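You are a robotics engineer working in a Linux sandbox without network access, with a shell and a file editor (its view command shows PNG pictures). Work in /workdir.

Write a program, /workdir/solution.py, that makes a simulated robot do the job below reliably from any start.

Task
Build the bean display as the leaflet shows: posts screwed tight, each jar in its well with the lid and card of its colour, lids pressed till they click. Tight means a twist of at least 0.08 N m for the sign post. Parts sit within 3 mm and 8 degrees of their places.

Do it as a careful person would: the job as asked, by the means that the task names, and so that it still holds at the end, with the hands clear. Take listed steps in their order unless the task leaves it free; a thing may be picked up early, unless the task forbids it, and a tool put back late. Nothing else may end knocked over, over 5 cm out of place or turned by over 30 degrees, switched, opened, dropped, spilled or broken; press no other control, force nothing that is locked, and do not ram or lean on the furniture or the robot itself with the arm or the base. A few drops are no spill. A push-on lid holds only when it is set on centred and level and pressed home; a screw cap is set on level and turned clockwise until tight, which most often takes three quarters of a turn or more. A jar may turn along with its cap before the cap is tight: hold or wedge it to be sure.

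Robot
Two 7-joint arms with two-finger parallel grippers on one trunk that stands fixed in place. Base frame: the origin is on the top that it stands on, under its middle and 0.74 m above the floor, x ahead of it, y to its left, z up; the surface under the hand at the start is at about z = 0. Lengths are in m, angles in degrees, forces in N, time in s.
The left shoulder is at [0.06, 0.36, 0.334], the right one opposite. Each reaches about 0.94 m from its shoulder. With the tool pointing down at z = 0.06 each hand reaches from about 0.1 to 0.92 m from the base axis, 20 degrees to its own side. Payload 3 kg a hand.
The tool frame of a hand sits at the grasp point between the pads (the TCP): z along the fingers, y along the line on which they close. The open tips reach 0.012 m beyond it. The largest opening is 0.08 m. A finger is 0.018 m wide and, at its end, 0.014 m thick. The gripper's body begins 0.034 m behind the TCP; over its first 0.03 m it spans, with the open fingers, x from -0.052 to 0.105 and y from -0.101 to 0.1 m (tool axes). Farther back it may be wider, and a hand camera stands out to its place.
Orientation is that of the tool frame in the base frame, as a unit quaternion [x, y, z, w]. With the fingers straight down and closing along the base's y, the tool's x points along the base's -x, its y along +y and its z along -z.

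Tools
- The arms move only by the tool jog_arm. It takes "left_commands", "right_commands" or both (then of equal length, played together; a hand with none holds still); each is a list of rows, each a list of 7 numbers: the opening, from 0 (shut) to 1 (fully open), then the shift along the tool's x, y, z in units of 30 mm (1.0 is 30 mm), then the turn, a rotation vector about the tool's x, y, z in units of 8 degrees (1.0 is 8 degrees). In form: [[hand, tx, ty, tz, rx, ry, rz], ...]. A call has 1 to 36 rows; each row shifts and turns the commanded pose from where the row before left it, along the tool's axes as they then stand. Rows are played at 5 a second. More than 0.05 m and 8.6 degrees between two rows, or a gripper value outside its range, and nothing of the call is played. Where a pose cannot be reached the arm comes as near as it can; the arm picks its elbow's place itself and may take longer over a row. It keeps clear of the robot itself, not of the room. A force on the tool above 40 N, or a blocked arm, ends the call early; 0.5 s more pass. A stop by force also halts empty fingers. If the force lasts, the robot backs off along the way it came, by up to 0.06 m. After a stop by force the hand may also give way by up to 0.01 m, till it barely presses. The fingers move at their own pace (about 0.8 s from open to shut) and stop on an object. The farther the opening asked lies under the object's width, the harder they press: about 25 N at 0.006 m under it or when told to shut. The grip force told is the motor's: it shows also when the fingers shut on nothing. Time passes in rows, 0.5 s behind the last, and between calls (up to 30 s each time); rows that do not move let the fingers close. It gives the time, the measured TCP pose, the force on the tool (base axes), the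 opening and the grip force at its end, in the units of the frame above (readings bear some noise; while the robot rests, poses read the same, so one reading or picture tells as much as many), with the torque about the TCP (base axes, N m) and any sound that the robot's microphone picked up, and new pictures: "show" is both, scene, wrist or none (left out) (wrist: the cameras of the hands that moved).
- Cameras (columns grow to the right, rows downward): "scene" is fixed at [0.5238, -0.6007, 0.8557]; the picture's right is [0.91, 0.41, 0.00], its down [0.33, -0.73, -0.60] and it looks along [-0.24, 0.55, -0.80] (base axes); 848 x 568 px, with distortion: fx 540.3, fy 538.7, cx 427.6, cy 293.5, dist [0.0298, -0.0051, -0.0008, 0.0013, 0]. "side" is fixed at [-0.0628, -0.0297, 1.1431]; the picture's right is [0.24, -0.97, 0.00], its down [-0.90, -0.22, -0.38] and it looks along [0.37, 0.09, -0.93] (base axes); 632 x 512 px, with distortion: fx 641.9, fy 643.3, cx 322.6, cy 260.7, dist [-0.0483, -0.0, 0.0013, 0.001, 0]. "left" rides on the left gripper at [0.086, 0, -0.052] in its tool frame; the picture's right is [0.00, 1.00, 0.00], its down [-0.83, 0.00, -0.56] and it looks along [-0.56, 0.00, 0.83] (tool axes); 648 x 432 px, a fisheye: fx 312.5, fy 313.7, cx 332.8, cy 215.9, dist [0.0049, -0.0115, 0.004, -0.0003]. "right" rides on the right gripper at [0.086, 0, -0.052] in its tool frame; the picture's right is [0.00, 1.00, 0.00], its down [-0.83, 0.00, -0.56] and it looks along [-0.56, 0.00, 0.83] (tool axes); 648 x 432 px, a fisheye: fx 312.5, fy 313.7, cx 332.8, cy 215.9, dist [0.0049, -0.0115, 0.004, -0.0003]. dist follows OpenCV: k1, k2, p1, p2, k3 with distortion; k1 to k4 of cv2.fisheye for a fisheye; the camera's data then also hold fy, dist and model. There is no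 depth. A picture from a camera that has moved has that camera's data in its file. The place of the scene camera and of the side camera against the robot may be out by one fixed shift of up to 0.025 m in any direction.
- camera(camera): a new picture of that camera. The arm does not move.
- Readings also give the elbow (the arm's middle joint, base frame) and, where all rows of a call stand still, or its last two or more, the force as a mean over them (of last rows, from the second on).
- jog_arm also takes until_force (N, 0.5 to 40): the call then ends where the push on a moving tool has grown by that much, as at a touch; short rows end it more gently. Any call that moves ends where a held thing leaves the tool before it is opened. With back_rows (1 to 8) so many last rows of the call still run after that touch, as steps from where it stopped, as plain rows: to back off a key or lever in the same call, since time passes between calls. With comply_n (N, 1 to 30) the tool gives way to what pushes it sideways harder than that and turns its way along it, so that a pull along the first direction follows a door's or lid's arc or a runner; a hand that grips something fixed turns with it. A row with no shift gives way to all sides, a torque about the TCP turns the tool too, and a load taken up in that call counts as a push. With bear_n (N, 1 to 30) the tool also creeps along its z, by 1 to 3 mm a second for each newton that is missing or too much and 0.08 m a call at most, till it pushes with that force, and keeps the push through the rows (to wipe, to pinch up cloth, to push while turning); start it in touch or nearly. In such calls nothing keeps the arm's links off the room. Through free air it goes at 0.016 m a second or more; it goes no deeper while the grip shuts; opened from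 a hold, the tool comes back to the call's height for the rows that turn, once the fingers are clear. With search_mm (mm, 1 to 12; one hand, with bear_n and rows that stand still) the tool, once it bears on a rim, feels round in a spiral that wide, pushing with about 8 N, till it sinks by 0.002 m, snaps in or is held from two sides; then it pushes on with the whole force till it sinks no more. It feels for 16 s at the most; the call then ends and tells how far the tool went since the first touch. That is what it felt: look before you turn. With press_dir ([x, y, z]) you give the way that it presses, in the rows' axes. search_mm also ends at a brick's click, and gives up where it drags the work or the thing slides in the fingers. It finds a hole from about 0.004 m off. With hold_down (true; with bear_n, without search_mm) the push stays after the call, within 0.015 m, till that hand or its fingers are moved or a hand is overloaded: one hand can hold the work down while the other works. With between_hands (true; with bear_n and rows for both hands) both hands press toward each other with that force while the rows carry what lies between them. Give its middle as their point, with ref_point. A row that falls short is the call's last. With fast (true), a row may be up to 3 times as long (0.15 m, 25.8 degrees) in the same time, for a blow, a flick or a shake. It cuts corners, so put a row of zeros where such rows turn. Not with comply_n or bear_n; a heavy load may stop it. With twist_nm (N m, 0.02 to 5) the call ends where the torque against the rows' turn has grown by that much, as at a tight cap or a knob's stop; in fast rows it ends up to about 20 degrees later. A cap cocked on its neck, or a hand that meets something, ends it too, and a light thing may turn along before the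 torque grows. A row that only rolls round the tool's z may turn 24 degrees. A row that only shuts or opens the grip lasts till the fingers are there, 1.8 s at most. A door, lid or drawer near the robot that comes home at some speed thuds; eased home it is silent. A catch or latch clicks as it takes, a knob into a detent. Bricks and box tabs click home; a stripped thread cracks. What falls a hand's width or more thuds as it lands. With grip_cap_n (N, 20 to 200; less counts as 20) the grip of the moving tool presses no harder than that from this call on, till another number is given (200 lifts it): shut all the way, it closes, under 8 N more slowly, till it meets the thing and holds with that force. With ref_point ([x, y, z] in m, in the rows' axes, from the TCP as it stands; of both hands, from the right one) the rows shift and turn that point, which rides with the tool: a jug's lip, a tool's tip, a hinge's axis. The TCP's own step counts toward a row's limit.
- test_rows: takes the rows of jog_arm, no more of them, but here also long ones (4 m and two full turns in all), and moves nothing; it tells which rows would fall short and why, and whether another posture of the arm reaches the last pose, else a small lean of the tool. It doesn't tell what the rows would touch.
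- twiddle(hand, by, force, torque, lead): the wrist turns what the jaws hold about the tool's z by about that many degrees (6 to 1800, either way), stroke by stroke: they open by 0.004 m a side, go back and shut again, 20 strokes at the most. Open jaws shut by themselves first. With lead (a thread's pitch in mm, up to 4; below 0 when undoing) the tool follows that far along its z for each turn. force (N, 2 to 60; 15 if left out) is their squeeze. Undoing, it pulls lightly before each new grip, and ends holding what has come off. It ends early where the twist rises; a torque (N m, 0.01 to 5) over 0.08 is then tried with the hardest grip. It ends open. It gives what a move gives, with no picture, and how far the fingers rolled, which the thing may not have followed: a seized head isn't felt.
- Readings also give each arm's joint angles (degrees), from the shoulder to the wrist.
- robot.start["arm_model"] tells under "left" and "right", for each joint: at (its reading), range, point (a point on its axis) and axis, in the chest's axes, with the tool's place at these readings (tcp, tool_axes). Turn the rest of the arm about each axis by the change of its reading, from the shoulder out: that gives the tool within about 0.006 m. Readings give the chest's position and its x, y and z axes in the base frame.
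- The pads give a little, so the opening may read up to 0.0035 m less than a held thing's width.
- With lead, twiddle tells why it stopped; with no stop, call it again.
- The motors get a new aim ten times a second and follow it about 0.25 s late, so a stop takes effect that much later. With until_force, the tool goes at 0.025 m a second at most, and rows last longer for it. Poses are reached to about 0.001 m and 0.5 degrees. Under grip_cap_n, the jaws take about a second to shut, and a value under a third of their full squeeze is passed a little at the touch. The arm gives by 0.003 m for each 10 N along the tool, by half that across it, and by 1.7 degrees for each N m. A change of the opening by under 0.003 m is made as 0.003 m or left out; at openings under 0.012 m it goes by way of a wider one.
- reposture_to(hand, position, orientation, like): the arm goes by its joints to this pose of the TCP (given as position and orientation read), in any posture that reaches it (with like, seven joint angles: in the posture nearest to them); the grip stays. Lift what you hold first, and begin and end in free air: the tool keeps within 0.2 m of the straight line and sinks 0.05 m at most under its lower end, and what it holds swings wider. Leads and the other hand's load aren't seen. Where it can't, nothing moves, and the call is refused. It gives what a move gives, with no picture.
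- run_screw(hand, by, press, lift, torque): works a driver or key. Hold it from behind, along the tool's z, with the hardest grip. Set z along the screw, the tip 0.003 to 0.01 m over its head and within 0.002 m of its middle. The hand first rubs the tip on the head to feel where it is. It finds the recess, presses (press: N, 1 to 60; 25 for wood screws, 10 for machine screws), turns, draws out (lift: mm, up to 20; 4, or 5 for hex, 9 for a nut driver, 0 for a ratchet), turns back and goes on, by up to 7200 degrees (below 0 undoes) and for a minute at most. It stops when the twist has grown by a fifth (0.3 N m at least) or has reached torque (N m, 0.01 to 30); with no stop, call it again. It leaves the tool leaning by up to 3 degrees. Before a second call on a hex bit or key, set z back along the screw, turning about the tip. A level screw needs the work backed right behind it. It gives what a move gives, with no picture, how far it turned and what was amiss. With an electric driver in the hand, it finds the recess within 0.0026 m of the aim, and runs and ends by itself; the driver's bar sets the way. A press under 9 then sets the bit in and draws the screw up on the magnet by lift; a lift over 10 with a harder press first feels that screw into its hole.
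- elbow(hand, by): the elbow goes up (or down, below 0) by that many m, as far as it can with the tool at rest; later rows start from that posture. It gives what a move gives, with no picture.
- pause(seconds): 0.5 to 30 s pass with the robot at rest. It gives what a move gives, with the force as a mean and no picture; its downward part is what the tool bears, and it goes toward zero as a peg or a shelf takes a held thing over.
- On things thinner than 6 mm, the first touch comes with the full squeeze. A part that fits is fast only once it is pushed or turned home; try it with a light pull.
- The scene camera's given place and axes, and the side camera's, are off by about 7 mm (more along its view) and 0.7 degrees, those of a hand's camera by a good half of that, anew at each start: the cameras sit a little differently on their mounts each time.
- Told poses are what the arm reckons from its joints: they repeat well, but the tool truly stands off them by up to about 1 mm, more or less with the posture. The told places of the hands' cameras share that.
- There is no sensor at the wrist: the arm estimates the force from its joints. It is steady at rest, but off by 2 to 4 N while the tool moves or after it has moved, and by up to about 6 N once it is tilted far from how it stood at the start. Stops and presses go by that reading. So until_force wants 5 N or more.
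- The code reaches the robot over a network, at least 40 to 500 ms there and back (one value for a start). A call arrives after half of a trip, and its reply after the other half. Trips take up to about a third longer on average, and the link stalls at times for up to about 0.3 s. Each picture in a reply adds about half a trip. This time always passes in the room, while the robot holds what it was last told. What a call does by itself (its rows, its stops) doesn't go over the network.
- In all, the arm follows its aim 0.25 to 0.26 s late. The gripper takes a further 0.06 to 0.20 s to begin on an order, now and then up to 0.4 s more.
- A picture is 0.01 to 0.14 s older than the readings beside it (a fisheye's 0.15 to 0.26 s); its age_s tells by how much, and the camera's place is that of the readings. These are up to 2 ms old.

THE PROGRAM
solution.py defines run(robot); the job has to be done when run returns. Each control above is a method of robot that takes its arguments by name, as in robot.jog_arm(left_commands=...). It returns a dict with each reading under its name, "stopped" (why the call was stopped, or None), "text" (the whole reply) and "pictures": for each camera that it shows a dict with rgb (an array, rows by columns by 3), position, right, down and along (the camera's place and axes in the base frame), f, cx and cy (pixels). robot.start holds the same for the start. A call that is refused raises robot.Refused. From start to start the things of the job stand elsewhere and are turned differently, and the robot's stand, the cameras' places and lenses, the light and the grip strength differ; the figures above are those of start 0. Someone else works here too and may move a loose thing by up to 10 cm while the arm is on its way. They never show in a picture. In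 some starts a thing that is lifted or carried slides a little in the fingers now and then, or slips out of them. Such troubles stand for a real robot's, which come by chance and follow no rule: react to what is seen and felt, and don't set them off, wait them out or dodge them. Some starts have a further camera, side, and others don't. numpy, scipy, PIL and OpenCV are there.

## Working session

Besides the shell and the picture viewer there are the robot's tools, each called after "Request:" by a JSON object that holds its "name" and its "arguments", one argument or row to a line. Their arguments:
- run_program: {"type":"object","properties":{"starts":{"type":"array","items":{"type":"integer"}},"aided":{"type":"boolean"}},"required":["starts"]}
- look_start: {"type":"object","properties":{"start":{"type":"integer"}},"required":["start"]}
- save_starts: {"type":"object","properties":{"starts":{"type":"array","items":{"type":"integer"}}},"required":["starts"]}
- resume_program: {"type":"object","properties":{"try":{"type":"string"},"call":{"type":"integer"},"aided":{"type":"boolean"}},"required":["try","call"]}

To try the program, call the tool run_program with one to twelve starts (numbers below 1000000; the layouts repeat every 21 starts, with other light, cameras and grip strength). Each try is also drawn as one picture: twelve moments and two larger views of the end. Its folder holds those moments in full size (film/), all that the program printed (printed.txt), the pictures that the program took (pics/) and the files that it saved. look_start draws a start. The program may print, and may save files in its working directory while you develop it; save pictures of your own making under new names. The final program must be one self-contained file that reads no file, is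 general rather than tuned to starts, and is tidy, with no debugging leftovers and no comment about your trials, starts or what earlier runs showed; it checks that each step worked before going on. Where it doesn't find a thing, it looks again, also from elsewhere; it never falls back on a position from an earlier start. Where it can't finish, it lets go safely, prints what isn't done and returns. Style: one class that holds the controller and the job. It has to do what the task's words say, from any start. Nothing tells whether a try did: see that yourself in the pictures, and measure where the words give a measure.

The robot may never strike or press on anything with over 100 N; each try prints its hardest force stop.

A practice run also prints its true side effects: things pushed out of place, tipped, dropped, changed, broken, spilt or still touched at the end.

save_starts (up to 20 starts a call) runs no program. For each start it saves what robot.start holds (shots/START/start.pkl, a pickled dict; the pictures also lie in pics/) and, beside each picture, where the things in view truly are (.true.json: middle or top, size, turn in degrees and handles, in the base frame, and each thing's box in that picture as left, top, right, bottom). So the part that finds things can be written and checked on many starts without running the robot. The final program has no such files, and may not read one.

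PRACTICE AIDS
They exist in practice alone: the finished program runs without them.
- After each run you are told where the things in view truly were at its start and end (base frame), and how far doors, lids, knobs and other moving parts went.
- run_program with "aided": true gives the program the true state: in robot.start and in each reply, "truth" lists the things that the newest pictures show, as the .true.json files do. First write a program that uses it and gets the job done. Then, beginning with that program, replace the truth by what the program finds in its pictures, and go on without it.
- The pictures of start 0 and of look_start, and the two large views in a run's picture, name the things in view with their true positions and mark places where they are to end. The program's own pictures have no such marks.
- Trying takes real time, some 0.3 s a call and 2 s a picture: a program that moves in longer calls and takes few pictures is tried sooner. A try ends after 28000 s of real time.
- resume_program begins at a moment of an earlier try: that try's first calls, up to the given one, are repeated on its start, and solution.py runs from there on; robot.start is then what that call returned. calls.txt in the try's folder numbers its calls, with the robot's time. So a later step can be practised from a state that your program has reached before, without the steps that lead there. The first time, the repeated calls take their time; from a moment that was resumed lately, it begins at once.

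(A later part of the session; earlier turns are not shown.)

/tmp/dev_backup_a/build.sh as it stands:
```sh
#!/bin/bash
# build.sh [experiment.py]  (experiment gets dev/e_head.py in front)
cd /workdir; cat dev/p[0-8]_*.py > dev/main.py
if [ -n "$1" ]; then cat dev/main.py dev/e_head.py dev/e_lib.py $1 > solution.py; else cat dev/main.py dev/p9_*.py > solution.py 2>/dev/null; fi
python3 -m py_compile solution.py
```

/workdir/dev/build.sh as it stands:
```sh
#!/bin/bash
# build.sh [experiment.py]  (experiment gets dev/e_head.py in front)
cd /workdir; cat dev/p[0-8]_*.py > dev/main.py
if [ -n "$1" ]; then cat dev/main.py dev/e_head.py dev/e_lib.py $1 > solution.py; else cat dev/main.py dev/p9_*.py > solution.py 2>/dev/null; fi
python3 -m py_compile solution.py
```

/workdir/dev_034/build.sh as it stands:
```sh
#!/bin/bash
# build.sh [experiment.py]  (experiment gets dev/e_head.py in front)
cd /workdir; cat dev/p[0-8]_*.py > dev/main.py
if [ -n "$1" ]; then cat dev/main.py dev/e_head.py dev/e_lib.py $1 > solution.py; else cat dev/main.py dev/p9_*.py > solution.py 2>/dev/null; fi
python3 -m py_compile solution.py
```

```bash
cd /workdir && cat dev/p5_plan.py dev/p6_handle.py
```

```text
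    # ------------------------------------------------------------------------------------ planning

    def stances(self, hand, thing, grips, play, solids):
        """For those of some equally wide grips that have one, the easiest way for a hand to come straight down to a thing."""
        how, arm = HANDLING[thing.kind], self.arms[hand]
        p, R = (np.concatenate(column) for column in zip(*(tool_at(thing, grip, how.turns) for grip in grips)))
        rise = (how.depth + RISE) * UP
        balls = hand_balls(hand, max(grips[0].width + play, NARROWEST))
        clear, cost = np.flatnonzero((R[:, 2] @ balls[:, :3].T - balls[:, 3]).min(1) + p[:, 2] > 0), np.zeros(len(p))
        centres = balls[:, :3] @ np.swapaxes(R[clear], 1, 2) + p[clear, None]
        near = [body for body in solids + FEET if distance_to(body, p[0]) < 0.25]
        for body in sorted(near, key=lambda body: distance_to(body, p[0])):
            gap = np.min([gap_to([body], centres + share * rise, balls[:, 3], 0.02)
                          for share in (0, 0.15, 0.4, 0.7, 1)], 0)
            cost[clear] += 3 * (1 - gap / 0.02) ** 4 * (body is not ROOM[0])
            clear, centres = clear[gap > 0.001], centres[gap > 0.001]
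            if not len(clear):
                return []
        p, R = p[clear], R[clear]
        above, effort = self.postures_for(hand, p + rise, R, solids)
        below, reached = solve_arm(arm, above, p, R, 12, ease=False)
        reached &= self.arm_gap(hand, below, solids, False) > 0
        middle = middle_of(thing)
        unseen = hidden(middle, p + rise + R @ CAMERA_AT, [body for body in near if distance_to(body, middle) > 0.005])
        cost = (cost[clear] + np.where(reached, (effort + strain(arm, below)) / 2, np.inf) + unseen
                + np.linalg.norm(above - self.joints(hand), axis=1) / 500
                + sum(6 * np.exp(-((above - tried) ** 2).sum(1) / 40 ** 2) for tried in self.balked[hand]))
        best = {clear[i] // len(how.turns): i for i in np.argsort(-cost) if np.isfinite(cost[i])}
        return [Record(hand=hand, grip=grips[number], turn=how.turns[clear[i] % len(how.turns)], above=above[i],
                       below=below[i], play=play, cost=cost[i]) for number, i in best.items()]

    def putting_stances(self, hand, site, grips, solids):
        released = altered(site, p=site.p + CARD_SLIDE * (site.kind == "card") * UP)
        return self.stances(hand, released, grips, RELEASE_PLAY, solids)

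    def plan(self, thing, site, solids):
        """The best stance from which to take a thing so that it can also be put on a site, or None."""
        play, plans = APPROACH_PLAY / (1 + (root(thing) is self.base)), []
        for grips in batches(grips_for(thing.kind) + (rescue_grips(thing.kind) if is_fallen(thing) else [])):
            for hand in HANDS if all(plan.cost > 2 * min(grips[0].cost, 2.5) + 2 for plan in plans) else ():
                takes = self.stances(hand, thing, grips, play, solids + bulk_of(thing))
                puts = takes and self.putting_stances(hand, site, [take.grip for take in takes], solids)
                plans += [altered(take, cost=take.grip.cost + take.cost + put.cost, site=site, put=put)
                          for take in takes for put in puts if put.grip is take.grip]
        return min(plans, key=lambda plan: plan.cost, default=None)

    def easiest_stance(self, thing, grips, solids):
        """The best stance of either hand from which to grip a thing where it is, or None."""
        stances = [stance for hand in HANDS
                   for stance in self.stances(hand, thing, grips, APPROACH_PLAY, solids + bulk_of(thing))]
        return min(stances, key=lambda stance: stance.cost + stance.grip.cost, default=None)

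    def standing_on(self, site):
        return [thing for thing in self.all_of(site.kind) if np.linalg.norm(thing.p - site.p) < 0.012]

    def open_spots(self, thing, R, solids, count):
        """The roomiest sites on the table for a thing that is turned so."""
        spots = np.mgrid[0.12:0.56:0.02, -0.48:0.49:0.02, :1].reshape(3, -1).T + self.base.p * EY
        balls, pattern = balls_of(thing.kind), laid(thing, np.zeros(3), R)
        room = gap_to(solids[1:] + FEET, spots[:, None] + pattern.p + balls[:, :3] @ R.T, balls[:, 3], 0.09)
        chosen = []
        for i in np.argsort(0.1 * np.linalg.norm(spots - [0.38, self.base.p[1], 0], axis=1) - room):
            if room[i] > 0.015 and len(chosen) < count and all(np.linalg.norm(spots[i] - p) > 0.1 for p in chosen):
                chosen.append(spots[i])
        return [part(thing.kind, p + pattern.p, R, thing.colour) for p in chosen]

    def spare_sites(self, thing, site, solids, lying=False):
        """Where a thing can be put down meanwhile: a card or a post in a free seat, others on open table.

        The sites on which it would lie, if it may, come last.
        """
        if thing.kind in ("card", "post"):
            spares = [altered(other) for other in self.sites + self.berths
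                      if other.kind == thing.kind and other is not site and not self.standing_on(other)]
        else:
            spares = self.open_spots(thing, midway([thing], thing.R[:, 1])[1], solids, 5)
        for turn in (0, 180, 90, 270, 45, 225, 135, 315) if lying and thing.kind != "card" else ():
            spares += self.open_spots(thing, spin(UP, turn) @ spin(EY, 90), solids, 2)
        return spares

    def relay(self, thing, site, solids, later, limit=np.inf, lying=False):
        """A plan that takes a thing to a spare site from which, among the later solids, it can go on."""
        for spare in self.spare_sites(thing, site, solids + later[1:], lying):
            plan = self.plan(thing, spare, solids)
            onward = plan and plan.cost < limit and (
                self.plan(spare, site, later) or is_fallen(spare) and self.relay(spare, site, later, later))
            if onward and onward.cost < limit:
                return plan
        return None

    # ------------------------------------------------------------------------------- keeping track

    def screens(self, thing):
        """The solids that may hide a thing."""
        return self.bulks([thing]) + [piece for other in self.in_hands() if other is not thing
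                                      for piece in bulk_of(other, 0.001)]

    def sight(self, views, thing, freedom, error):
        """A copy of a known thing, fitted to views in which it may be off by so much."""
        return fit(views, thing, freedom, error, self.screens(thing))

    def sight_askew(self, views, thing, hand, site):
        """A copy of a thing over or in a site, under a hand, fitted though it may have slid and tipped.

        It counts as having done so only where the pictures speak against the pose that it should have.
        """
        solids, (tcp, axes) = self.screens(thing), self.pose(hand)
        pivot, play = (tcp, 0.2) if thing is self.held[hand] else (middle_of(thing), 1.5)
        lever = np.linalg.norm(OUTLINES[thing.kind].point @ thing.R.T + thing.p - pivot, axis=1).max()

        def fitted(guess, slack):
            freedom = pivoting(guess, pivot, 0.001 * np.vstack([axes.T, slack * UP]),
                               axes.T * [[play], [max(slack, play)], [play]])
            return fit(views, guess, freedom, 0.003 + 0.001 * slack, solids)

        plain = fitted(thing, 1)
        if (1 - plain.match) * plain.samples < 8:
            return plain
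        tips = spin(axes[:, 1], min(np.degrees(0.011 / lever), 20) * np.arange(-3, 4))
        fits = [fitted(altered(thing, p=pivot + tip @ (thing.p - pivot) - slide * UP, R=tip @ thing.R), 5)
                for slide in SLIDES if thing.p[2] - slide > site.p[2] - 0.006 for tip in tips]
        askew = fitted(max((seen for seen in fits if seen.p[2] > site.p[2] - 0.004), key=support, default=plain), 2)
        return askew if askew.match > plain.match + 0.08 and support(askew) > support(plain) + 4 else plain

    def displace(self, thing, p, R):
        """Puts a thing at a new pose, with what it sits on and all else that sits there or is to."""
        origin, turn, bottom = thing.p, spin(UP, heading(R) - heading(thing.R)), root(thing)
        for other in self.things + self.sites + self.berths:
            if root(other) is bottom:
                other.p, other.R = p + turn @ (other.p - origin), turn @ other.R

    def track_base(self, view):
        """Follows the base, which is loose; False if the view shows that it is not where it was."""
        seen = self.sight([view], self.base, free(0.0015, 0.0015, 0, 0, 0, 0.4), 0.003)
        if seen.match > 0.5 and seen.cover > 0.06:
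            self.displace(self.base, seen.p, seen.R)
        return seen.match > 0.3 or seen.cover < 0.1

    def observe(self, hand, things):
        """Both hands' views of what is under one of them; none if the base is not where it was."""
        across, own = self.watch(hand, things), self.look(hand)
        if not self.track_base(own):
            return []
        return [own, self.register(across)] if across else [own]

    def refind_base(self):
        """Finds the base anew, with all that stands on it, after it was moved."""
        p, R, views = self.base.p, self.base.R, []
        for hand in 2 * [hand for hand in HANDS if self.held[hand] is None]:
            view = self.look_at(hand, p + BASE_TOP * UP, 0.34, views)
            if view:
                views.append(view)
                rough = find_bar(views, "base", "wood", BASE_HALF, BASE_TOP)
                self.displace(self.base, rough.p, rough.R)
                seen = self.sight(views, self.base, sliding(self.base, 0.008), 0.014)
                if seen.match > 0.6 and seen.cover > 0.35:
                    return self.displace(self.base, seen.p, seen.R)
                self.displace(self.base, p, R)
        raise RuntimeError("the base was lost")

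    def recognise(self, views, thing):
        """Whether the views show a thing where it was, in a free seat or anywhere else; notes its pose."""
        was, solids = altered(thing), self.bulks([thing])
        seats = [seat for seat in self.sites + self.berths if seat.kind == thing.kind and not self.standing_on(seat)]
        for seat in [was, *seats]:
            settle(thing, seat)
            if self.confirms(views, thing) and certainty(thing) > 0.5:
                return True
        settle(thing, was)
        known = self.bulks([thing, self.base, *self.all_of("holder"), *self.all_of("rack")])

        def surest(poses):
            return max((seen for seen in poses if certainty(seen) > 0.5 and seen.cover > 1.2 and all(
                distance_to(body, middle_of(seen)) > 0 for body in known)), key=certainty, default=None)

        seen = surest(search(views, thing.kind, thing.colour, solids))
        if not seen or seen.match < 0.75:
            fallen = len(views) > 2 and surest(search_fallen(views, thing, solids, known))
            seen = fallen if not seen or len(views) < 3 or fallen and fallen.match > seen.match + 0.1 else seen
        seen = seen and right_way_up(views, seen, was, solids)
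        if seen and thing.host is not None and root(thing) is not self.base and lean(seen.R) < 1:
            self.displace(thing, seen.p, seen.R)
        elif seen:
            settle(thing, seen)
        return bool(seen)

    def relocate(self, thing):
        """Finds a thing anew, first round where it was, and then whatever it may have knocked aside."""
        middle = middle_of(thing) if thing.host else thing.p * [1, 1, 0] + 0.03 * UP
        hands = sorted(HANDS, key=lambda hand: np.linalg.norm(self.pose(hand)[0] - middle))
        for distances in ((0.26, 0.33, 0.3), (0.36, 0.22, 0.28)):
            views = []
            close = ([self.look_at(hand, middle, distance, views)] for hand in hands for distance in distances)
            for more in itertools.chain(close, self.sweep()):
                views += [view for view in more if view]
                if len(views) > 1 and any(more) and self.recognise(views[-8:], thing):
                    return self.review(views[-8:], thing)
        raise RuntimeError(f"a {thing.kind} was lost")

    def review(self, views, found):
        """Looks for the other loose parts where the views show that they no longer stand."""
        for thing in self.things:
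            if thing.kind in STEPS and thing is not found and root(thing) is not self.base:
                seen = self.sight(views, thing, sliding(thing, 0.002), 0.003)
                if seen.match < 0.4 and seen.cover > 1.2:
                    self.recognise(views, thing)

    def confirms(self, views, thing):
        """Whether the views show a thing about where it is thought to be; if so, its place is brought up to date."""
        seen = self.sight(views, thing, sliding(thing, 0.003), 0.005)
        if seen.match > 0.45 and seen.cover > 0.15:
            thing.p, thing.R = seen.p, seen.R
        thing.match, thing.cover = seen.match, seen.cover
        return seen.match > 0.45 and seen.cover > 0.15

    def holds(self, hand, kind):
        """Whether a thing is still between the shut fingers, if only by a narrower part."""
        return self.width(hand) > 0.8 * HANDLING[kind].width - 0.002

    def sight_load(self, hand, views, site):
        """Measures how a held thing sits between the fingers; returns by how much it had moved in them."""
        thing, (tcp, axes) = self.held[hand], self.pose(hand)
        seen, before = self.sight_askew(views, thing, hand, site), thing.grip
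        if seen.match > 0.4:
            thing.grip = altered(before, p=(seen.p - tcp) @ axes, R=axes.T @ seen.R)
        self.in_hands()
        return apart(thing.grip, before)

    # ----------------------------------------------------------------------- taking and letting go

    def descend(self, thing, stance):
        """Goes down from above a thing to its grip; back up, and False, if something is in the way."""
        hand, (p, R) = stance.hand, tool_at(thing, stance.grip, stance.turn)
        if not self.move(hand, p + 0.03 * UP, R, step=0.012, until_force=10)["stopped"]:
            self.move(hand, p, R, step=0.004, until_force=9)
        arrived = np.linalg.norm(self.pose(hand)[0] - p) < 0.003
        if not arrived:
            self.rise(hand, thing.kind)
        return arrived

    def reach(self, thing, stance):
        """Brings the open fingers round a thing; False if it isn't there or they don't get there."""
        hand, self.stance = stance.hand, stance
        self.set_opening(hand, max(stance.grip.width + stance.play, NARROWEST))
        if self.travel(hand, stance.above):
            views = [self.look(hand)]
            if not self.confirms(views, thing):
                views += filter(None, [self.watch(hand, [thing])])
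                if not self.confirms(views, thing) and thing.cover > 0.3:
                    return False
            if self.descend(thing, stance):
                return True
        self.balked[hand].append(stance.above)
        return False

    def take(self, thing, stance):
        """Grips a thing and lifts it; False if it was not caught."""
        hand = stance.hand
        if not self.reach(thing, stance):
            return False
        opening = self.opening[hand]
        self.set_opening(hand, 0, rows=2)
        if abs(self.width(hand) - stance.grip.width + 0.0005) < 0.0025:
            tcp, axes = self.pose(hand)
            thing.grip = altered(stance.grip, p=np.where(EY, stance.grip.p, (thing.p - tcp) @ axes))
            thing.origin = altered(thing, origin=None)
            self.held[hand], thing.sunk, thing.host = thing, 0.0, None
        else:
            self.set_opening(hand, opening)
        self.rise(hand, thing.kind)
        return self.held[hand] is not None

    def rise(self, hand, kind):
        steps = [0.004] * 5 + [(HANDLING[kind].depth + RISE - 0.02) / 6] * 6
        self.jog(hand, [(step * UP @ self.aim[hand][1], np.zeros(3)) for step in steps])

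    def let_go(self, hand):
        thing = self.held[hand]
        self.in_hands()
        self.held[hand] = None
        self.set_opening(hand, max(thing.grip.width + RELEASE_PLAY, NARROWEST), rows=2)
        self.rise(hand, thing.kind)

    # ------------------------------------------------------------------------------------- seating

    def bear(self, hand, force, **options):
        """Presses straight down and takes the load off again; returns the height that the tool sank to."""
        down = -UP @ self.pose(hand)[1]
        self.stand(hand, 12, bear_n=force, press_dir=down.tolist(), **options)
        height = self.pose(hand)[0][2]
        for _ in range(2):
            self.jog(hand, [(-down * GIVE * max(self.push(hand)[2], 0), np.zeros(3))])
            self.aim[hand] = self.pose(hand)
        return height

    def take_aim(self, hand, site, planned):
        """Brings the held thing over a site; returns the tool's pose that seats it, or None."""
        thing, how = self.held[hand], HANDLING[site.kind]
        for _ in range(4):
            stances = self.putting_stances(hand, site, [thing.grip], self.solids())
            stances += [planned] if planned and apart(thing.grip, planned.grip) < SLID else []
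            stances = stances or self.putting_stances(hand, altered(site, p=site.p + how.short * UP), [thing.grip],
                                                      self.solids())
            if not stances or not self.holds(hand, thing.kind):
                break
            stance = self.stance = stances[0]
            if not self.travel(hand, stance.above):
                self.balked[hand].append(stance.above)
                continue
            p, R = tool_at(site, thing.grip, stance.turn)
            self.move(hand, p + (how.depth + HOVER) * UP, R, step=0.012, until_force=10)
            views = self.observe(hand, [*self.in_hands(), site])
            if not self.holds(hand, thing.kind):
                break
            if views and self.sight_load(hand, views, site) < SLID:
                return tool_at(self.centred(site, views), thing.grip, stance.turn)
            self.rise(hand, thing.kind)
            if not views:
                self.refind_base()
        return None

    def centred(self, site, views):
        """A site as it lies on its jar or its pin, which have some play."""
        if site.host is None or site.host.kind not in ("jar", "post"):
            return site
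        host = site.host.thing
        shown = altered(host, kind="pin") if host.kind == "post" else host
        seen = fit(views, shown, sliding(host, 0.001), 0.003, self.screens(host))
        return altered(site, p=np.r_[(seen if seen.match > 0.5 and seen.cover > 0.3 else host).p[:2], site.p[2]])

    def lower(self, hand, site, p, R):
        """Lowers the held thing into its seat, feeling round where it is caught; whether it got in."""
        how = HANDLING[site.kind]
        end = p + CARD_SLIDE * UP if site.kind == "card" else p - 0.002 * UP
        enough = max(end[2], p[2]) + how.short
        for peck in PECKS if site.kind == "post" else PECKS[:1]:
            aside = midway([site], R[:, 1])[1] @ peck
            self.move(hand, p + aside + (how.depth + 0.003) * UP, R, step=0.004, until_force=12)
            if not self.holds(hand, site.kind):
                return False
            touched = self.move(hand, end + aside, R, step=0.0015, until_force=7)["stopped"]
            height = self.pose(hand)[0][2]
            if height < enough or not touched or not self.holds(hand, site.kind):
                break
        if height > enough and touched and site.kind != "post" and site.host and self.holds(hand, site.kind):
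            height = self.bear(hand, 8, search_mm=3)
            if site.kind == "card" and height < end[2]:
                self.move(hand, np.r_[self.aim[hand][0][:2], end[2]], step=0.003)
        return height < enough and self.holds(hand, site.kind)

    def seen_in(self, hand, site):
        """Whether the pictures, too, have the held thing in its seat."""
        views = self.observe(hand, [*self.in_hands(), site])
        if views:
            self.sight_load(hand, views, site)
        return is_in(self.held[hand], site)

    def screw(self, hand):
        """Turns the post between the fingers until it is tight; whether it is."""
        self.give_way(self.mate(hand), self.joints(hand))
        start, rolled, tight = self.pose(hand)[0], 0.0, False
        for force, torque in ((20, 1.2), (20, 1.2), (60, 1.05), (60, 1.05)):
            reply = self.call("twiddle", hand=hand, by=1.25 * THREAD_TURN - min(rolled, THREAD_TURN), force=force,
                              torque=torque * TIGHT, lead=THREAD_PITCH)
            self.aim[hand], self.opening[hand] = self.pose(hand), self.width(hand)
            rolled += reply.get("fingers rolled", 0)
            tight = "torque asked" in str(reply["stopped"])
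            if tight and rolled > 0.9 * THREAD_TURN:
                break
            self.move(hand, np.r_[start[:2], self.aim[hand][0][2]])
        if tight:
            self.call("twiddle", hand=hand, by=40, force=20, torque=1.6 * TIGHT)
            self.aim[hand], self.opening[hand] = self.pose(hand), self.width(hand)
        return tight

    def snapped(self):
        return "snap" in self.heard or "click" in self.heard

    def click(self, hand):
        """Presses the held lid harder and harder until it is heard to snap on; whether it was."""
        for force in CLICK_FORCES:
            self.bear(hand, force)
            if self.snapped():
                return True
        return False

    def press_home(self, hand, card):
        """Pushes a card down with the shut fingertips, as near its middle as they can get; whether it is home."""
        self.set_opening(hand, 0)
        R = self.aim[hand][1]
        tip = R @ [-0.009 * np.sign(R[2, 0].round(1)), 0, 0.012]
        shifts = np.array([0, 1, -1, 2, -2, 3, -3, 4, -4]) * 0.006
        goals = card.p + 2 * CARD_HALF[2] * UP - tip + shifts[:, None] * card.R[:, 1]
        gaps = np.min([self.hand_gap(self.load_balls(hand), goals + rise * UP, np.tile(R, (len(goals), 1, 1)),
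                                     self.solids([card])) for rise in (0, 0.015, 0.03, 0.05)], 0)
        goal = goals[np.argmax(np.minimum(gaps, 0.003) - 0.01 * np.abs(shifts))]
        self.move(hand, np.r_[goal[:2], self.aim[hand][0][2]], until_force=10)
        self.move(hand, goal + 0.016 * UP, step=0.012, until_force=10)
        touched = self.move(hand, goal - 0.004 * UP, step=0.0012, until_force=6)["stopped"]
        height = self.pose(hand)[0][2]
        if touched and height > goal[2] + 0.002:
            height = self.bear(hand, 14)
        self.rise(hand, "card")
        return bool(touched) and height < goal[2] + 0.0025

    def put(self, hand, site, planned=None):
        """Seats the held thing on a site, makes it fast where that is its place, and lets go."""
        thing, self.heard = self.held[hand], ""
        final = any(site is other for other in self.sites)
        for _ in range(4):
            aim = self.take_aim(hand, site, planned)
            if aim is None:
                return False
            seated = self.lower(hand, site, *aim) and self.seen_in(hand, site)
            if final and site.kind == "lid":
                seated = self.snapped() or seated and self.click(hand)
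            if seated:
                if final and site.kind == "post" and apart(thing.grip, grips_for("post")[0]) < SLID:
                    site.tight = self.screw(hand)
                self.let_go(hand)
                settle(thing, site)
                thing.parked = not final and thing.kind == "post" and site.host is not None
                return True
            self.rise(hand, site.kind)
        self.balked[hand].append(self.stance.above)
        return False
```

```bash
cd /workdir && cat dev/p7_job.py dev/p9_run.py; cat dev/e_head.py dev/e_all.py dev/e_mix.py; cat dev/ev.sh
```

```text
    # ------------------------------------------------------------------------------------- the job

    def lay_out(self):
        """The sites of all the parts, in the leaflet's order."""
        def site(kind, colour, host, x, y, z):
            return altered(part(kind, self.base.p + self.base.R @ [x, y, z], self.base.R, colour),
                           host=host, thing=None, tight=False)

        stations, ends, floor = list(zip(self.order, STATIONS)), (HOLE_Y, -HOLE_Y), BASE_TOP - WELL_DEPTH
        posts = [site("post", None, self.base, HOLE_X, y, BASE_TOP) for y in ends]
        jars = [site("jar", colour, self.base, WELL_X, y, floor) for colour, y in stations]
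        lids = [site("lid", jar.colour, jar, WELL_X, y, floor + JAR_HEIGHT - LID_DEPTH)
                for jar, y in zip(jars, STATIONS)]
        cards = [site("card", colour, self.base, SLOT_X, y, BASE_TOP - SLOT_DEPTH) for colour, y in stations]
        finials = [site("finial", None, post, HOLE_X, y, BASE_TOP + WOOD + PIN - FINIAL_DEPTH)
                   for post, y in zip(posts, ends)]
        self.sites = [*posts, *jars, *lids, *cards, site("sign", None, self.base, HOLE_X, 0, BASE_TOP + WOOD), *finials]

    def open_sites(self, kind):
        return [site for site in self.sites if site.kind == kind and site.thing is None]

    def parts_for(self, site):
        """The parts that may go to a site: of its colour, not yet built in, and with no other in the way."""
        return [thing for thing in self.all_of(site.kind) if thing.colour == site.colour
                and not any(other.thing is thing for other in self.sites)
                and all(other is thing and not thing.parked for other in self.standing_on(site))]

    def built_before(self, kind, shift):
        """The solids that the display will have when a kind's turn comes, if the base is shifted so."""
        built = [self.base, *(site for site in self.sites if site.kind in STEPS[:STEPS.index(kind)])]
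        return [piece for site in built for piece in bulk_of(altered(site, p=site.p + shift))]

    def clear_ahead(self, shift):
        """Moves parts that the growing display would hem in to open table."""
        for kind in ("lid", "sign", "finial"):
            gone = [thing for thing in self.things if thing.kind in STEPS[:STEPS.index(kind)]]
            for thing in self.all_of(kind):
                later = self.solids(gone + [thing]) + self.built_before(kind, shift)
                site = next(site for site in self.sites if (site.kind, site.colour) == (kind, thing.colour))
                if not any(self.easiest_stance(thing, grips, later)
                           for grips in (grips_for(kind)[:3], grips_for(kind)[3:])):
                    for _ in range(3):
                        plan = self.relay(thing, altered(site, p=site.p + shift), self.solids([thing]), later)
                        if plan is None or self.carry_out(thing, plan):
                            break

    def slides(self, host, point, length):
        """The shifts of the rack or the base that take a point away from the robot, and how cramped each leaves it."""
        shifts, balls = length * spin(UP, [0, 30, -30, 55, -55]) @ off_robot(point), balls_of(host.kind)
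        others = self.bulks([thing for thing in self.things if root(thing) is host])
        room = gap_to(others, (host.p + shifts)[:, None] + balls[:, :3] @ host.R.T, balls[:, 3], 0.008)
        return shifts, 1 - room / 0.008

    def drag(self, hand, host, shift):
        """Slides the rack or the base, which the fingers have hold of."""
        start = self.pose(hand)[0]
        self.move(hand, self.aim[hand][0] + shift, step=0.004, until_force=24 if host is self.base else 14)
        self.displace(host, host.p + (self.pose(hand)[0] - start) * [1, 1, 0], host.R)

    def slot_cost(self, slot, shift):
        """How hard it would be to put a card in its slot, with some room to spare, if the base were shifted so."""
        shift = shift - 0.003 * off_robot(slot.p)
        solids = self.solids(self.things) + self.built_before("card", shift)
        for grips in (grips_for("card")[:20], grips_for("card")[20:]):
            costs = [stance.cost + stance.grip.cost for hand in HANDS
                     for stance in self.putting_stances(hand, altered(slot, p=slot.p + shift), grips, solids)]
            if costs:
                return min(costs)
        return np.inf

    def slide_base(self, jar, shift):
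        """Slides the empty base, with the fingers in a jar's well."""
        stances = [stance for hand in HANDS for stance in self.stances(
            hand, altered(jar, kind="well"), grips_for("well")[:1], 0, self.solids([self.base]))]
        for stance in sorted(stances, key=lambda stance: stance.cost):
            if self.travel(stance.hand, stance.above):
                self.set_opening(stance.hand, HANDLING["well"].width)
                if self.track_base(self.look(stance.hand)) and self.descend(altered(jar, kind="well"), stance):
                    self.drag(stance.hand, self.base, shift)
                    self.rise(stance.hand, "well")
                return self.refind_base()

    def make_room(self):
        """Slides the base off where the robot itself keeps the hands from a slot, and clears its surroundings."""
        still, origin, slots = np.zeros(3), self.base.p, self.open_sites("card")
        for jar, slot in 2 * list(zip(self.open_sites("jar"), slots)):
            length = min(SHIFT, MOST_SHIFT - np.linalg.norm(self.base.p - origin))
            if length > 0.01 and self.slot_cost(slot, still) > AWKWARD_SLOT:
                shifts, cramped = self.slides(self.base, slot.p, length)
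                costs = cramped + [max(self.slot_cost(other, shift) for other in slots) for shift in shifts]
                self.clear_ahead(shifts[costs.argmin()])
                self.slide_base(jar, shifts[costs.argmin()])
        self.clear_ahead(still)

    def slide_rack(self):
        """Where the robot itself keeps the hands from a card, slides the rack off by another card."""
        pairs = [(card, site) for site in self.open_sites("card") for card in self.parts_for(site)]
        stuck = [card for card, site in pairs if not (
            self.plan(card, site, self.solids([card])) or self.relay(card, site, *2 * [self.solids([card])]))]
        handles = [(card, self.easiest_stance(card, grips_for("card"), self.solids([card])))
                   for card, _ in pairs if stuck and card.host is stuck[0].host]
        for card, stance in sorted((pair for pair in handles if pair[1]), key=lambda pair: pair[1].cost):
            if self.reach(card, stance):
                hand, opening = stance.hand, self.opening[stance.hand]
                self.set_opening(hand, 0, rows=2)
                shifts, cramped = self.slides(card.host, stuck[0].p, SHIFT)
                self.drag(hand, card.host, shifts[cramped.argmin()])
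                self.set_opening(hand, opening, rows=2)
                self.rise(hand, "card")
                return

    def choose(self, sites):
        """The part to move next and its plan. The hardest goes first, while there are free seats for a relay."""
        plans = [[(thing, plan) for thing in self.parts_for(site)
                  if (plan := self.plan(thing, site, self.solids([thing])))] for site in sites]
        least = [min((plan.cost for _, plan in pairs), default=np.inf) for pairs in plans]
        for i in np.argsort(least)[::-1]:
            for thing in self.parts_for(sites[i]) if least[i] > AWKWARD_PLAN else ():
                solids = self.solids([thing])
                plan = self.relay(thing, sites[i], solids, solids, least[i] - 1, is_fallen(thing) and not plans[i])
                if plan:
                    return thing, plan
        direct = [pair for pairs in plans for pair in pairs]

        def cost(pair):
            thing, plan = pair
            rivals = [other for rival, other in direct if rival is not thing and other.site is not plan.site]
            rest = min((other.cost for other in rivals), default=50) if thing.colour is None else -2 * plan.cost
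            return plan.cost + rest - 100 * (root(thing) is self.base)

        return min(direct, key=cost, default=None)

    def stow(self, hand, plan):
        """Puts the held thing back, or else down wherever its grip allows."""
        thing = self.held[hand]
        places = [(thing.origin, plan)] if lean(thing.origin.R) < 3 else []
        places += [(spare, None) for spare in self.spare_sites(thing, plan.site, self.solids(), is_fallen(thing.origin))]
        return any(self.holds(hand, thing.kind) and self.put(hand, *place) for place in places)

    def carry_out(self, thing, plan):
        """Takes a thing to the plan's site; where that fails, puts it down or finds out where it now is."""
        hand = plan.hand
        if self.take(thing, plan) and self.put(hand, plan.site, plan.put):
            return True
        if self.held[hand] is not None and self.stow(hand, plan):
            self.balked[hand].append(plan.above)
            return False
        if self.held[hand] is not None:
            if self.holds(hand, thing.kind):
                raise RuntimeError(f"a {thing.kind} could be neither seated nor put down")
            self.in_hands()
            self.held[hand], thing.p = None, thing.p * [1, 1, 0]
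        self.relocate(thing)
        return False

    def tighten(self, post, site):
        """Grips a post that stands in its hole from straight above, and screws it tight."""
        for _ in range(3):
            stance = not site.tight and self.easiest_stance(post, grips_for("post")[:1], self.solids([post]))
            if stance and self.reach(post, stance):
                site.tight = self.screw(stance.hand)
                self.rise(stance.hand, "post")
                self.track_base(self.look(stance.hand))
        if not site.tight:
            raise RuntimeError("a post could not be screwed tight")

    def finish(self, thing, site, hand):
        """Checks a part that was just let go on its site, and screws or presses it home; whether it is."""
        views = self.observe(hand, [thing])
        seen = views and self.sight_askew(views, thing, hand, site)
        if not views:
            self.refind_base()
        if not (seen and seen.match > 0.45 and seen.cover > 0.15):
            self.relocate(thing)
            seen, views = thing, []
        if not is_in(seen, site):
            thing.p, thing.R = seen.p, seen.R
            return False
        if site.kind == "post":
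            self.tighten(thing, site)
        if site.kind == "card":
            home, high = (self.sight(views, altered(thing, p=site.p + lift * UP), sliding(thing, 0.001), 0.002)
                          for lift in (0, CARD_SLIDE))
            if seen.p[2] > site.p[2] + 0.0015 or support(home) < support(high) + 5:
                return self.travel(hand, self.stance.above) and self.press_home(hand, thing)
        return True

    def do_step(self, kind):
        """Builds in all the parts of one kind."""
        for _ in range(14):
            sites = self.open_sites(kind)
            choice = sites and self.choose(sites)
            if not choice:
                break
            thing, plan = choice
            if (self.carry_out(thing, plan) and any(plan.site is site for site in sites)
                    and self.finish(thing, plan.site, plan.hand)):
                plan.site.thing = thing
        if self.open_sites(kind):
            raise RuntimeError(f"no way was found to seat each {kind}")

    def assemble(self):
        for kind in STEPS:
            if kind == "card":
                self.slide_rack()
            self.do_step(kind)

    def withdraw(self):
        """Sets down what a hand still holds, and takes both hands away from the work."""
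        for hand, thing in self.held.items():
            if thing is not None:
                for site in [thing.origin, *self.spare_sites(thing, None, self.solids())]:
                    stances = self.putting_stances(hand, site, [thing.grip], self.solids())
                    if stances and self.travel(hand, stances[0].above):
                        break
                self.move(hand, self.aim[hand][0] * [1, 1, 0], step=0.01, until_force=7)
                self.let_go(hand)
        for hand in 2 * HANDS:
            self.give_way(hand, self.joints(self.mate(hand)))

    def build(self):
        try:
            self.survey()
            self.lay_out()
            self.make_room()
            self.assemble()
            print("The display is built.")
        except (RuntimeError, self.robot.Refused) as trouble:
            undone = [f"{site.colour or 'a'} {site.kind}" for site in self.sites if site.thing is None]
            print(f"Stopped, as {trouble}. Not built in: {', '.join(undone) or 'all parts'}.")
        self.withdraw()


def run(robot):
    BeanDisplay(robot).build()


import pickle, sys, traceback, time, base64, zlib
np.set_printoptions(precision=2,suppress=True,linewidth=200)
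def mm(v): return (np.array(v)*1000).round(1)
def nm(t): return f"{t.colour or ''} {t.kind}".strip()
def rd(b,h,tag=''): print(f'  [{b.n}]',tag,'tcp',mm(b.pose(h)[0]),'F',b.push(h),'w',b.width(h),'grip',b.readings[h+'_grasp_force'])
class Logged(BeanDisplay):
    def __init__(s,robot):
        super().__init__(robot);s.shots=[];s.n=0;s.cks=0
    def call(s,control,**a):
        try: r=super().call(control,**a)
        except s.robot.Refused as e:
            print(f'   [{s.n}] REFUSED {control}',e,a.get('hand'),np.array(a.get('like',[])),np.array(a.get('position',[])),'from',s.joints('left'),s.joints('right'));raise
        s.n+=1
        if r.get('stopped'):
            h=a.get('hand') or ('left' if 'left_commands' in a else 'right')
            print(f'   [{s.n}] {control}',h,r['stopped'].split(';')[0].replace('the force on the tool changed by as much as was asked','FORCE'),mm(s.pose(h)[0]),s.push(h))
        if r.get('heard'): print(f'   [{s.n}] heard',r['heard'])
        if 'search_mm' in a or control=='twiddle': print('      ',{k:v for k,v in r.items() if not k.startswith(('left','right','chest','pictures','text','arm_model','truth','stopped'))})
        return r
    def jog(s,hand,rows,**o):
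        p,R=s.aim[hand]
        for shift,turn in rows: p,R=p+R@shift,R@turn_matrix(turn)
        r=super().jog(hand,rows,**o);q,S=s.pose(hand)
        if not r['stopped'] and 'bear_n' not in o and sys._getframe(1).f_code.co_name!='bear' and (np.linalg.norm(q-p)>.003 or np.linalg.norm(turn_vector(S@R.T))>1.5):
            print(f'   [{s.n}] SHORT',hand,'by',mm(q-p),turn_vector(S@R.T),'at',mm(q),'q',s.joints(hand),'|',[l for l in r['text'].split('\n') if not l.startswith(('left_','right_','chest','clock')) and 'joints allow' not in l])
        return r
    def look(s,hand):
        v=super().look(hand);r=s.readings
        pic={**r['pictures'][hand],'rgb':None}
        s.in_hands()
        s.shots.append(dict(tag=str(s.n),cam=hand,pic=pic,read={k:x for k,x in r.items() if k not in('pictures','truth','arm_model')},truth=r.get('truth'),things=pickle.dumps(s.things),held={h:(None if t is None else [i for i,u in enumerate(s.things) if u is t][0]) for h,t in s.held.items()}))
        return v
    def sight(s,views,thing,*a):
        t=super().sight(views,thing,*a);who=sys._getframe(1).f_code.co_name
        if who!='track_base' or t.match<.7 or np.linalg.norm(t.p-thing.p)>.001: print(f'      #{len(s.shots)-1} {who} {nm(thing)} m{t.match:.2f} c{t.cover:.2f} d{mm(t.p-thing.p)} r{turn_vector(t.R@thing.R.T)}')
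        return t
    def sight_askew(s,views,thing,*a):
        t=super().sight_askew(views,thing,*a);f=sys._getframe(1);who=f.f_code.co_name
        if who=='sight_load': who=f.f_back.f_code.co_name
        c=t.p+t.R[:,2]*{'post':.072,'jar':.031,'lid':.0075,'card':.023,'sign':.0225,'finial':.013}[t.kind];e=''
        T=[u for sh in s.shots[-len(views):] for u in sh['truth'] or [] if u['name'].split()[-1]==t.kind and np.linalg.norm(u['centre']-c)<.04]
        if T: u=min(T,key=lambda u:np.linalg.norm(u['centre']-c));e=f' TRUE{mm(u["centre"]-c)} t{u["tilt"]}'
        print(f'      #{len(s.shots)-1} {who} v{len(views)} m{t.match:.2f} c{t.cover:.2f} d{mm(middle_of(t)-middle_of(thing))} r{np.linalg.norm(turn_vector(t.R@thing.R.T)):.1f} lean{lean(t.R):.1f}{e}')
        return t
    def seen_in(s,hand,site):
        r=super().seen_in(hand,site)
        if not r: print('   NOT SEEN IN',mm(middle_of(s.held[hand])-middle_of(site)))
        return r
    def finish(s,*a):
        r=super().finish(*a)
        if not r: print('   FINISH FALSE')
        return r
    def stow(s,*a):
        print('   STOW');return super().stow(*a)
    def carry_out(s,thing,plan,*a):
        ckpt(s)
        print(f'== {nm(thing)} {mm(thing.p)} -> {mm(plan.site.p)} {plan.hand} pitch {-np.degrees(np.arcsin(-plan.grip.R[0,2])):.0f} grip {mm(-plan.grip.R.T@plan.grip.p)} cost {plan.cost:.1f} t={s.readings["clock"]:.0f} cpu={time.process_time():.0f}')
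        r=super().carry_out(thing,plan,*a)
        if not r: print('   CARRY_OUT FAILED')
        return r
    drops={}
    def fumble(s,hand,when):
        t=s.held[hand]
        if t is not None and s.drops.get(t.kind,[None])[:1]==[when]:
            s.drops[t.kind].pop(0);print('   TEST DROP',nm(t),when,mm(s.pose(hand)[0]))
            s.set_opening(hand,HANDLING[t.kind].width+.008,rows=2);s.set_opening(hand,0,rows=2);return True
    def take(s,thing,stance):
        r=super().take(thing,stance)
        if r: s.fumble(stance.hand,'rise')
        return r
    def hop(s,hand,*a):
        r=super().hop(hand,*a)
        return r and not s.fumble(hand,'hop')
    def lower(s,hand,site,p,R):
        r=super().lower(hand,site,p,R);print(f'   [{s.n}] lower',r,'off',mm(s.pose(hand)[0]-p),'F',s.push(hand),'w',s.width(hand));return r
    def bear(s,hand,force,**o):
        p=s.pose(hand)[0];r=super().bear(hand,force,**o);print(f'   [{s.n}] bear',force,o,'sank',mm(r-p[2]),'went',mm(s.pose(hand)[0]-p),'F',s.push(hand));return r
    def press_home(s,hand,card):
        r=super().press_home(hand,card);print('   press_home',r,'top',mm(card.p[2]+.046));return r
    def relocate(s,thing):
        p=thing.p;print('   RELOCATE',nm(thing));super().relocate(thing);print('   FOUND',mm(thing.p-p),'lean',lean(thing.R).round(),round(thing.match,2))
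    def drag(s,hand,host,point):
        p=host.p;super().drag(hand,host,point);print(f'   [{s.n}] DRAG',host.kind,mm(host.p-p),s.push(hand))
    def refind_base(s):
        p,h=s.base.p,heading(s.base.R);super().refind_base();print('   REFIND BASE',mm(s.base.p-p),heading(s.base.R)-h)
    def travel(s,hand,goal,*a):
        r=super().travel(hand,goal,*a)
        if not r: print('   TRAVEL FAILED',hand,a,goal.round(),'from',s.joints(hand).round(),'mate',s.joints(s.mate(hand)).round())
        return r
    def state(s): return dict(things=s.things,mount=s.mount,grey=s.grey,order=s.order)
    def dump(s):
        pickle.dump(dict(shots=s.shots[:60],**s.state()),open('data.pkl','wb'))
        for i in range(60,len(s.shots),60): pickle.dump(s.shots[i:i+60],open(f'more_{i:04d}.pkl','wb'))
def ckpt(b,name=None):
    d={k:v for k,v in b.__dict__.items() if k not in('robot','shots','readings')}
    d['readings']={k:v for k,v in b.readings.items() if k not in('pictures','truth','arm_model')}
    pickle.dump((b.n,d),open(f'ck_{name or b.n}.pkl','wb'));print('-- ckpt',name or b.n,end=' ')
def restore(robot,blob):
    n,d=pickle.loads(zlib.decompress(base64.b64decode(blob)))
    b=Logged.__new__(Logged);b.balked={h:[] for h in HANDS};b.__dict__.update(d);b.robot=robot;b.shots=[];b.n=n;return b
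def guarded(robot,f):
    out=sys.stdout;sys.stdout=open('log.txt','w',buffering=1);t0=time.process_time()
    b=restore(robot,STATE) if 'STATE' in globals() else Logged(robot)
    try: f(b)
    except Exception:
        traceback.print_exc(file=sys.stdout);print(traceback.format_exc().strip().split('\n')[-1],file=out)
    b.dump();sys.stdout=out;print(len(b.shots),'pics;',b.n,'calls; cpu',round(time.process_time()-t0),'clock',b.readings['clock'],'MB',__import__('resource').getrusage(0).ru_maxrss//1024)
def run(robot):
    def f(b):
        try:
            if not b.surveyed:
                b.survey();ckpt(b,'survey');print(b.order,[(mm(m[:3]),m[3:]) for m in b.mount.values()])
                for t in b.things: print(nm(t),mm(t.p),round(heading(t.R),1),round(t.match,2),round(t.cover,1))
            if not b.sites: b.lay_out()
            if b.open_sites('post'): b.make_room()
            b.assemble()
            ckpt(b,'end');print('DONE')
        finally:
            b.withdraw()
    guarded(robot,f)
def run(robot):
    rng=np.random.default_rng(int(robot.start['pictures']['scene']['f']*10) if 'pictures' in robot.start and 'scene' in robot.start['pictures'] else 0)
    def f(b):
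        try:
            if not b.surveyed:
                b.drops={k:[str(rng.choice(['rise','hop']))] for k in('post','jar','lid','finial')};print(b.drops)
                b.survey();ckpt(b,'survey');print(b.order,[(mm(m[:3]),m[3:]) for m in b.mount.values()])
                for t in b.things: print(nm(t),mm(t.p),round(heading(t.R),1),round(t.match,2),round(t.cover,1))
            if not b.sites: b.lay_out()
            if b.open_sites('post'): b.make_room()
            for k in('post','jar','lid','sign','finial'):
                if k in('sign','finial') and b.open_sites('post') or k=='finial' and b.open_sites('sign'): continue
                if k=='lid': b.sites=[s for s in b.sites if s.kind!='lid' or s.host.thing]
                try: b.do_step(k)
                except RuntimeError as e: print('STEP FAILED',k,e);b.withdraw()
            ckpt(b,'end');print('DONE')
        finally:
            b.withdraw()
    guarded(robot,f)
#!/bin/bash
# notable events of runs
for d in "$@"; do echo "## $d"; awk '/== /{split($0,a,"== ");split(a[2],b," \\[");cur=b[1]} /STOW|RELOCATE|FOUND|FAILED|FALSE|NOT SEEN|REFUSED|SHORT|REFIND|lower False|press_home False|Error|heard (thud|crack|knock)|above 40|blocked|exceeded/{print cur":"substr($0,1,130)} /(take_aim|seen_in|finish) v/{s=$0;sub(/.* d\[/,"",s);sub(/\].*/,"",s);split(s,v," ");if(v[1]^2+v[2]^2+v[3]^2>12)print cur":"substr($0,6,120)}' runs/$d/log.txt | uniq; done
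```

```bash
cd /workdir && dev/build.sh && awk 'length>120{print FILENAME":"FNR": "length}' dev/p[0-9]_*.py; python3 - <<'E'
import ast,re
src=open('/workdir/solution.py').read()
t=ast.parse(src)
names=[]
for n in t.body:
    if isinstance(n,ast.Assign):
        for x in ast.walk(n.targets[0]):
            if isinstance(x,ast.Name): names.append(x.id)
    elif isinstance(n,ast.FunctionDef): names.append(n.name)
    elif isinstance(n,ast.ClassDef):
        names+= [m.name for m in n.body if isinstance(m,ast.FunctionDef)]
print([n for n in names if len(re.findall(r'\b'+n+r'\b',src))<2])
E
cat dev/ed.py; cat dev/e_lib.py | head -30; python3 -m pyflakes solution.py 2>&1 | head; du -sh runs; df -h /workdir | tail -1
```

```text
dev/p1_geom.py:72: 121
dev/p2_vision.py:329: 124
dev/p3_motion.py:137: 123
dev/p3_motion.py:199: 122
dev/p4_look.py:34: 122
dev/p5_plan.py:5: 126
dev/p7_job.py:138: 121
['__init__', 'run']
def sub(f, old, new, n=1):
    s=open('/workdir/dev/'+f).read()
    assert s.count(old)>=1, (f, old[:70])
    assert n!=1 or s.count(old)==1, (f,'multiple',old[:70])
    open('/workdir/dev/'+f,'w').write(s.replace(old,new))
def between(f, start, end, new):
    s=open('/workdir/dev/'+f).read()
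    i=s.index(start); j=s.index(end,i+1) if end else len(s)
    open('/workdir/dev/'+f,'w').write(s[:i]+new+s[j:])

python3.13: No module named pyflakes
2.7G	runs
/dev/vda        252G  4.5G   77G   6% /
```

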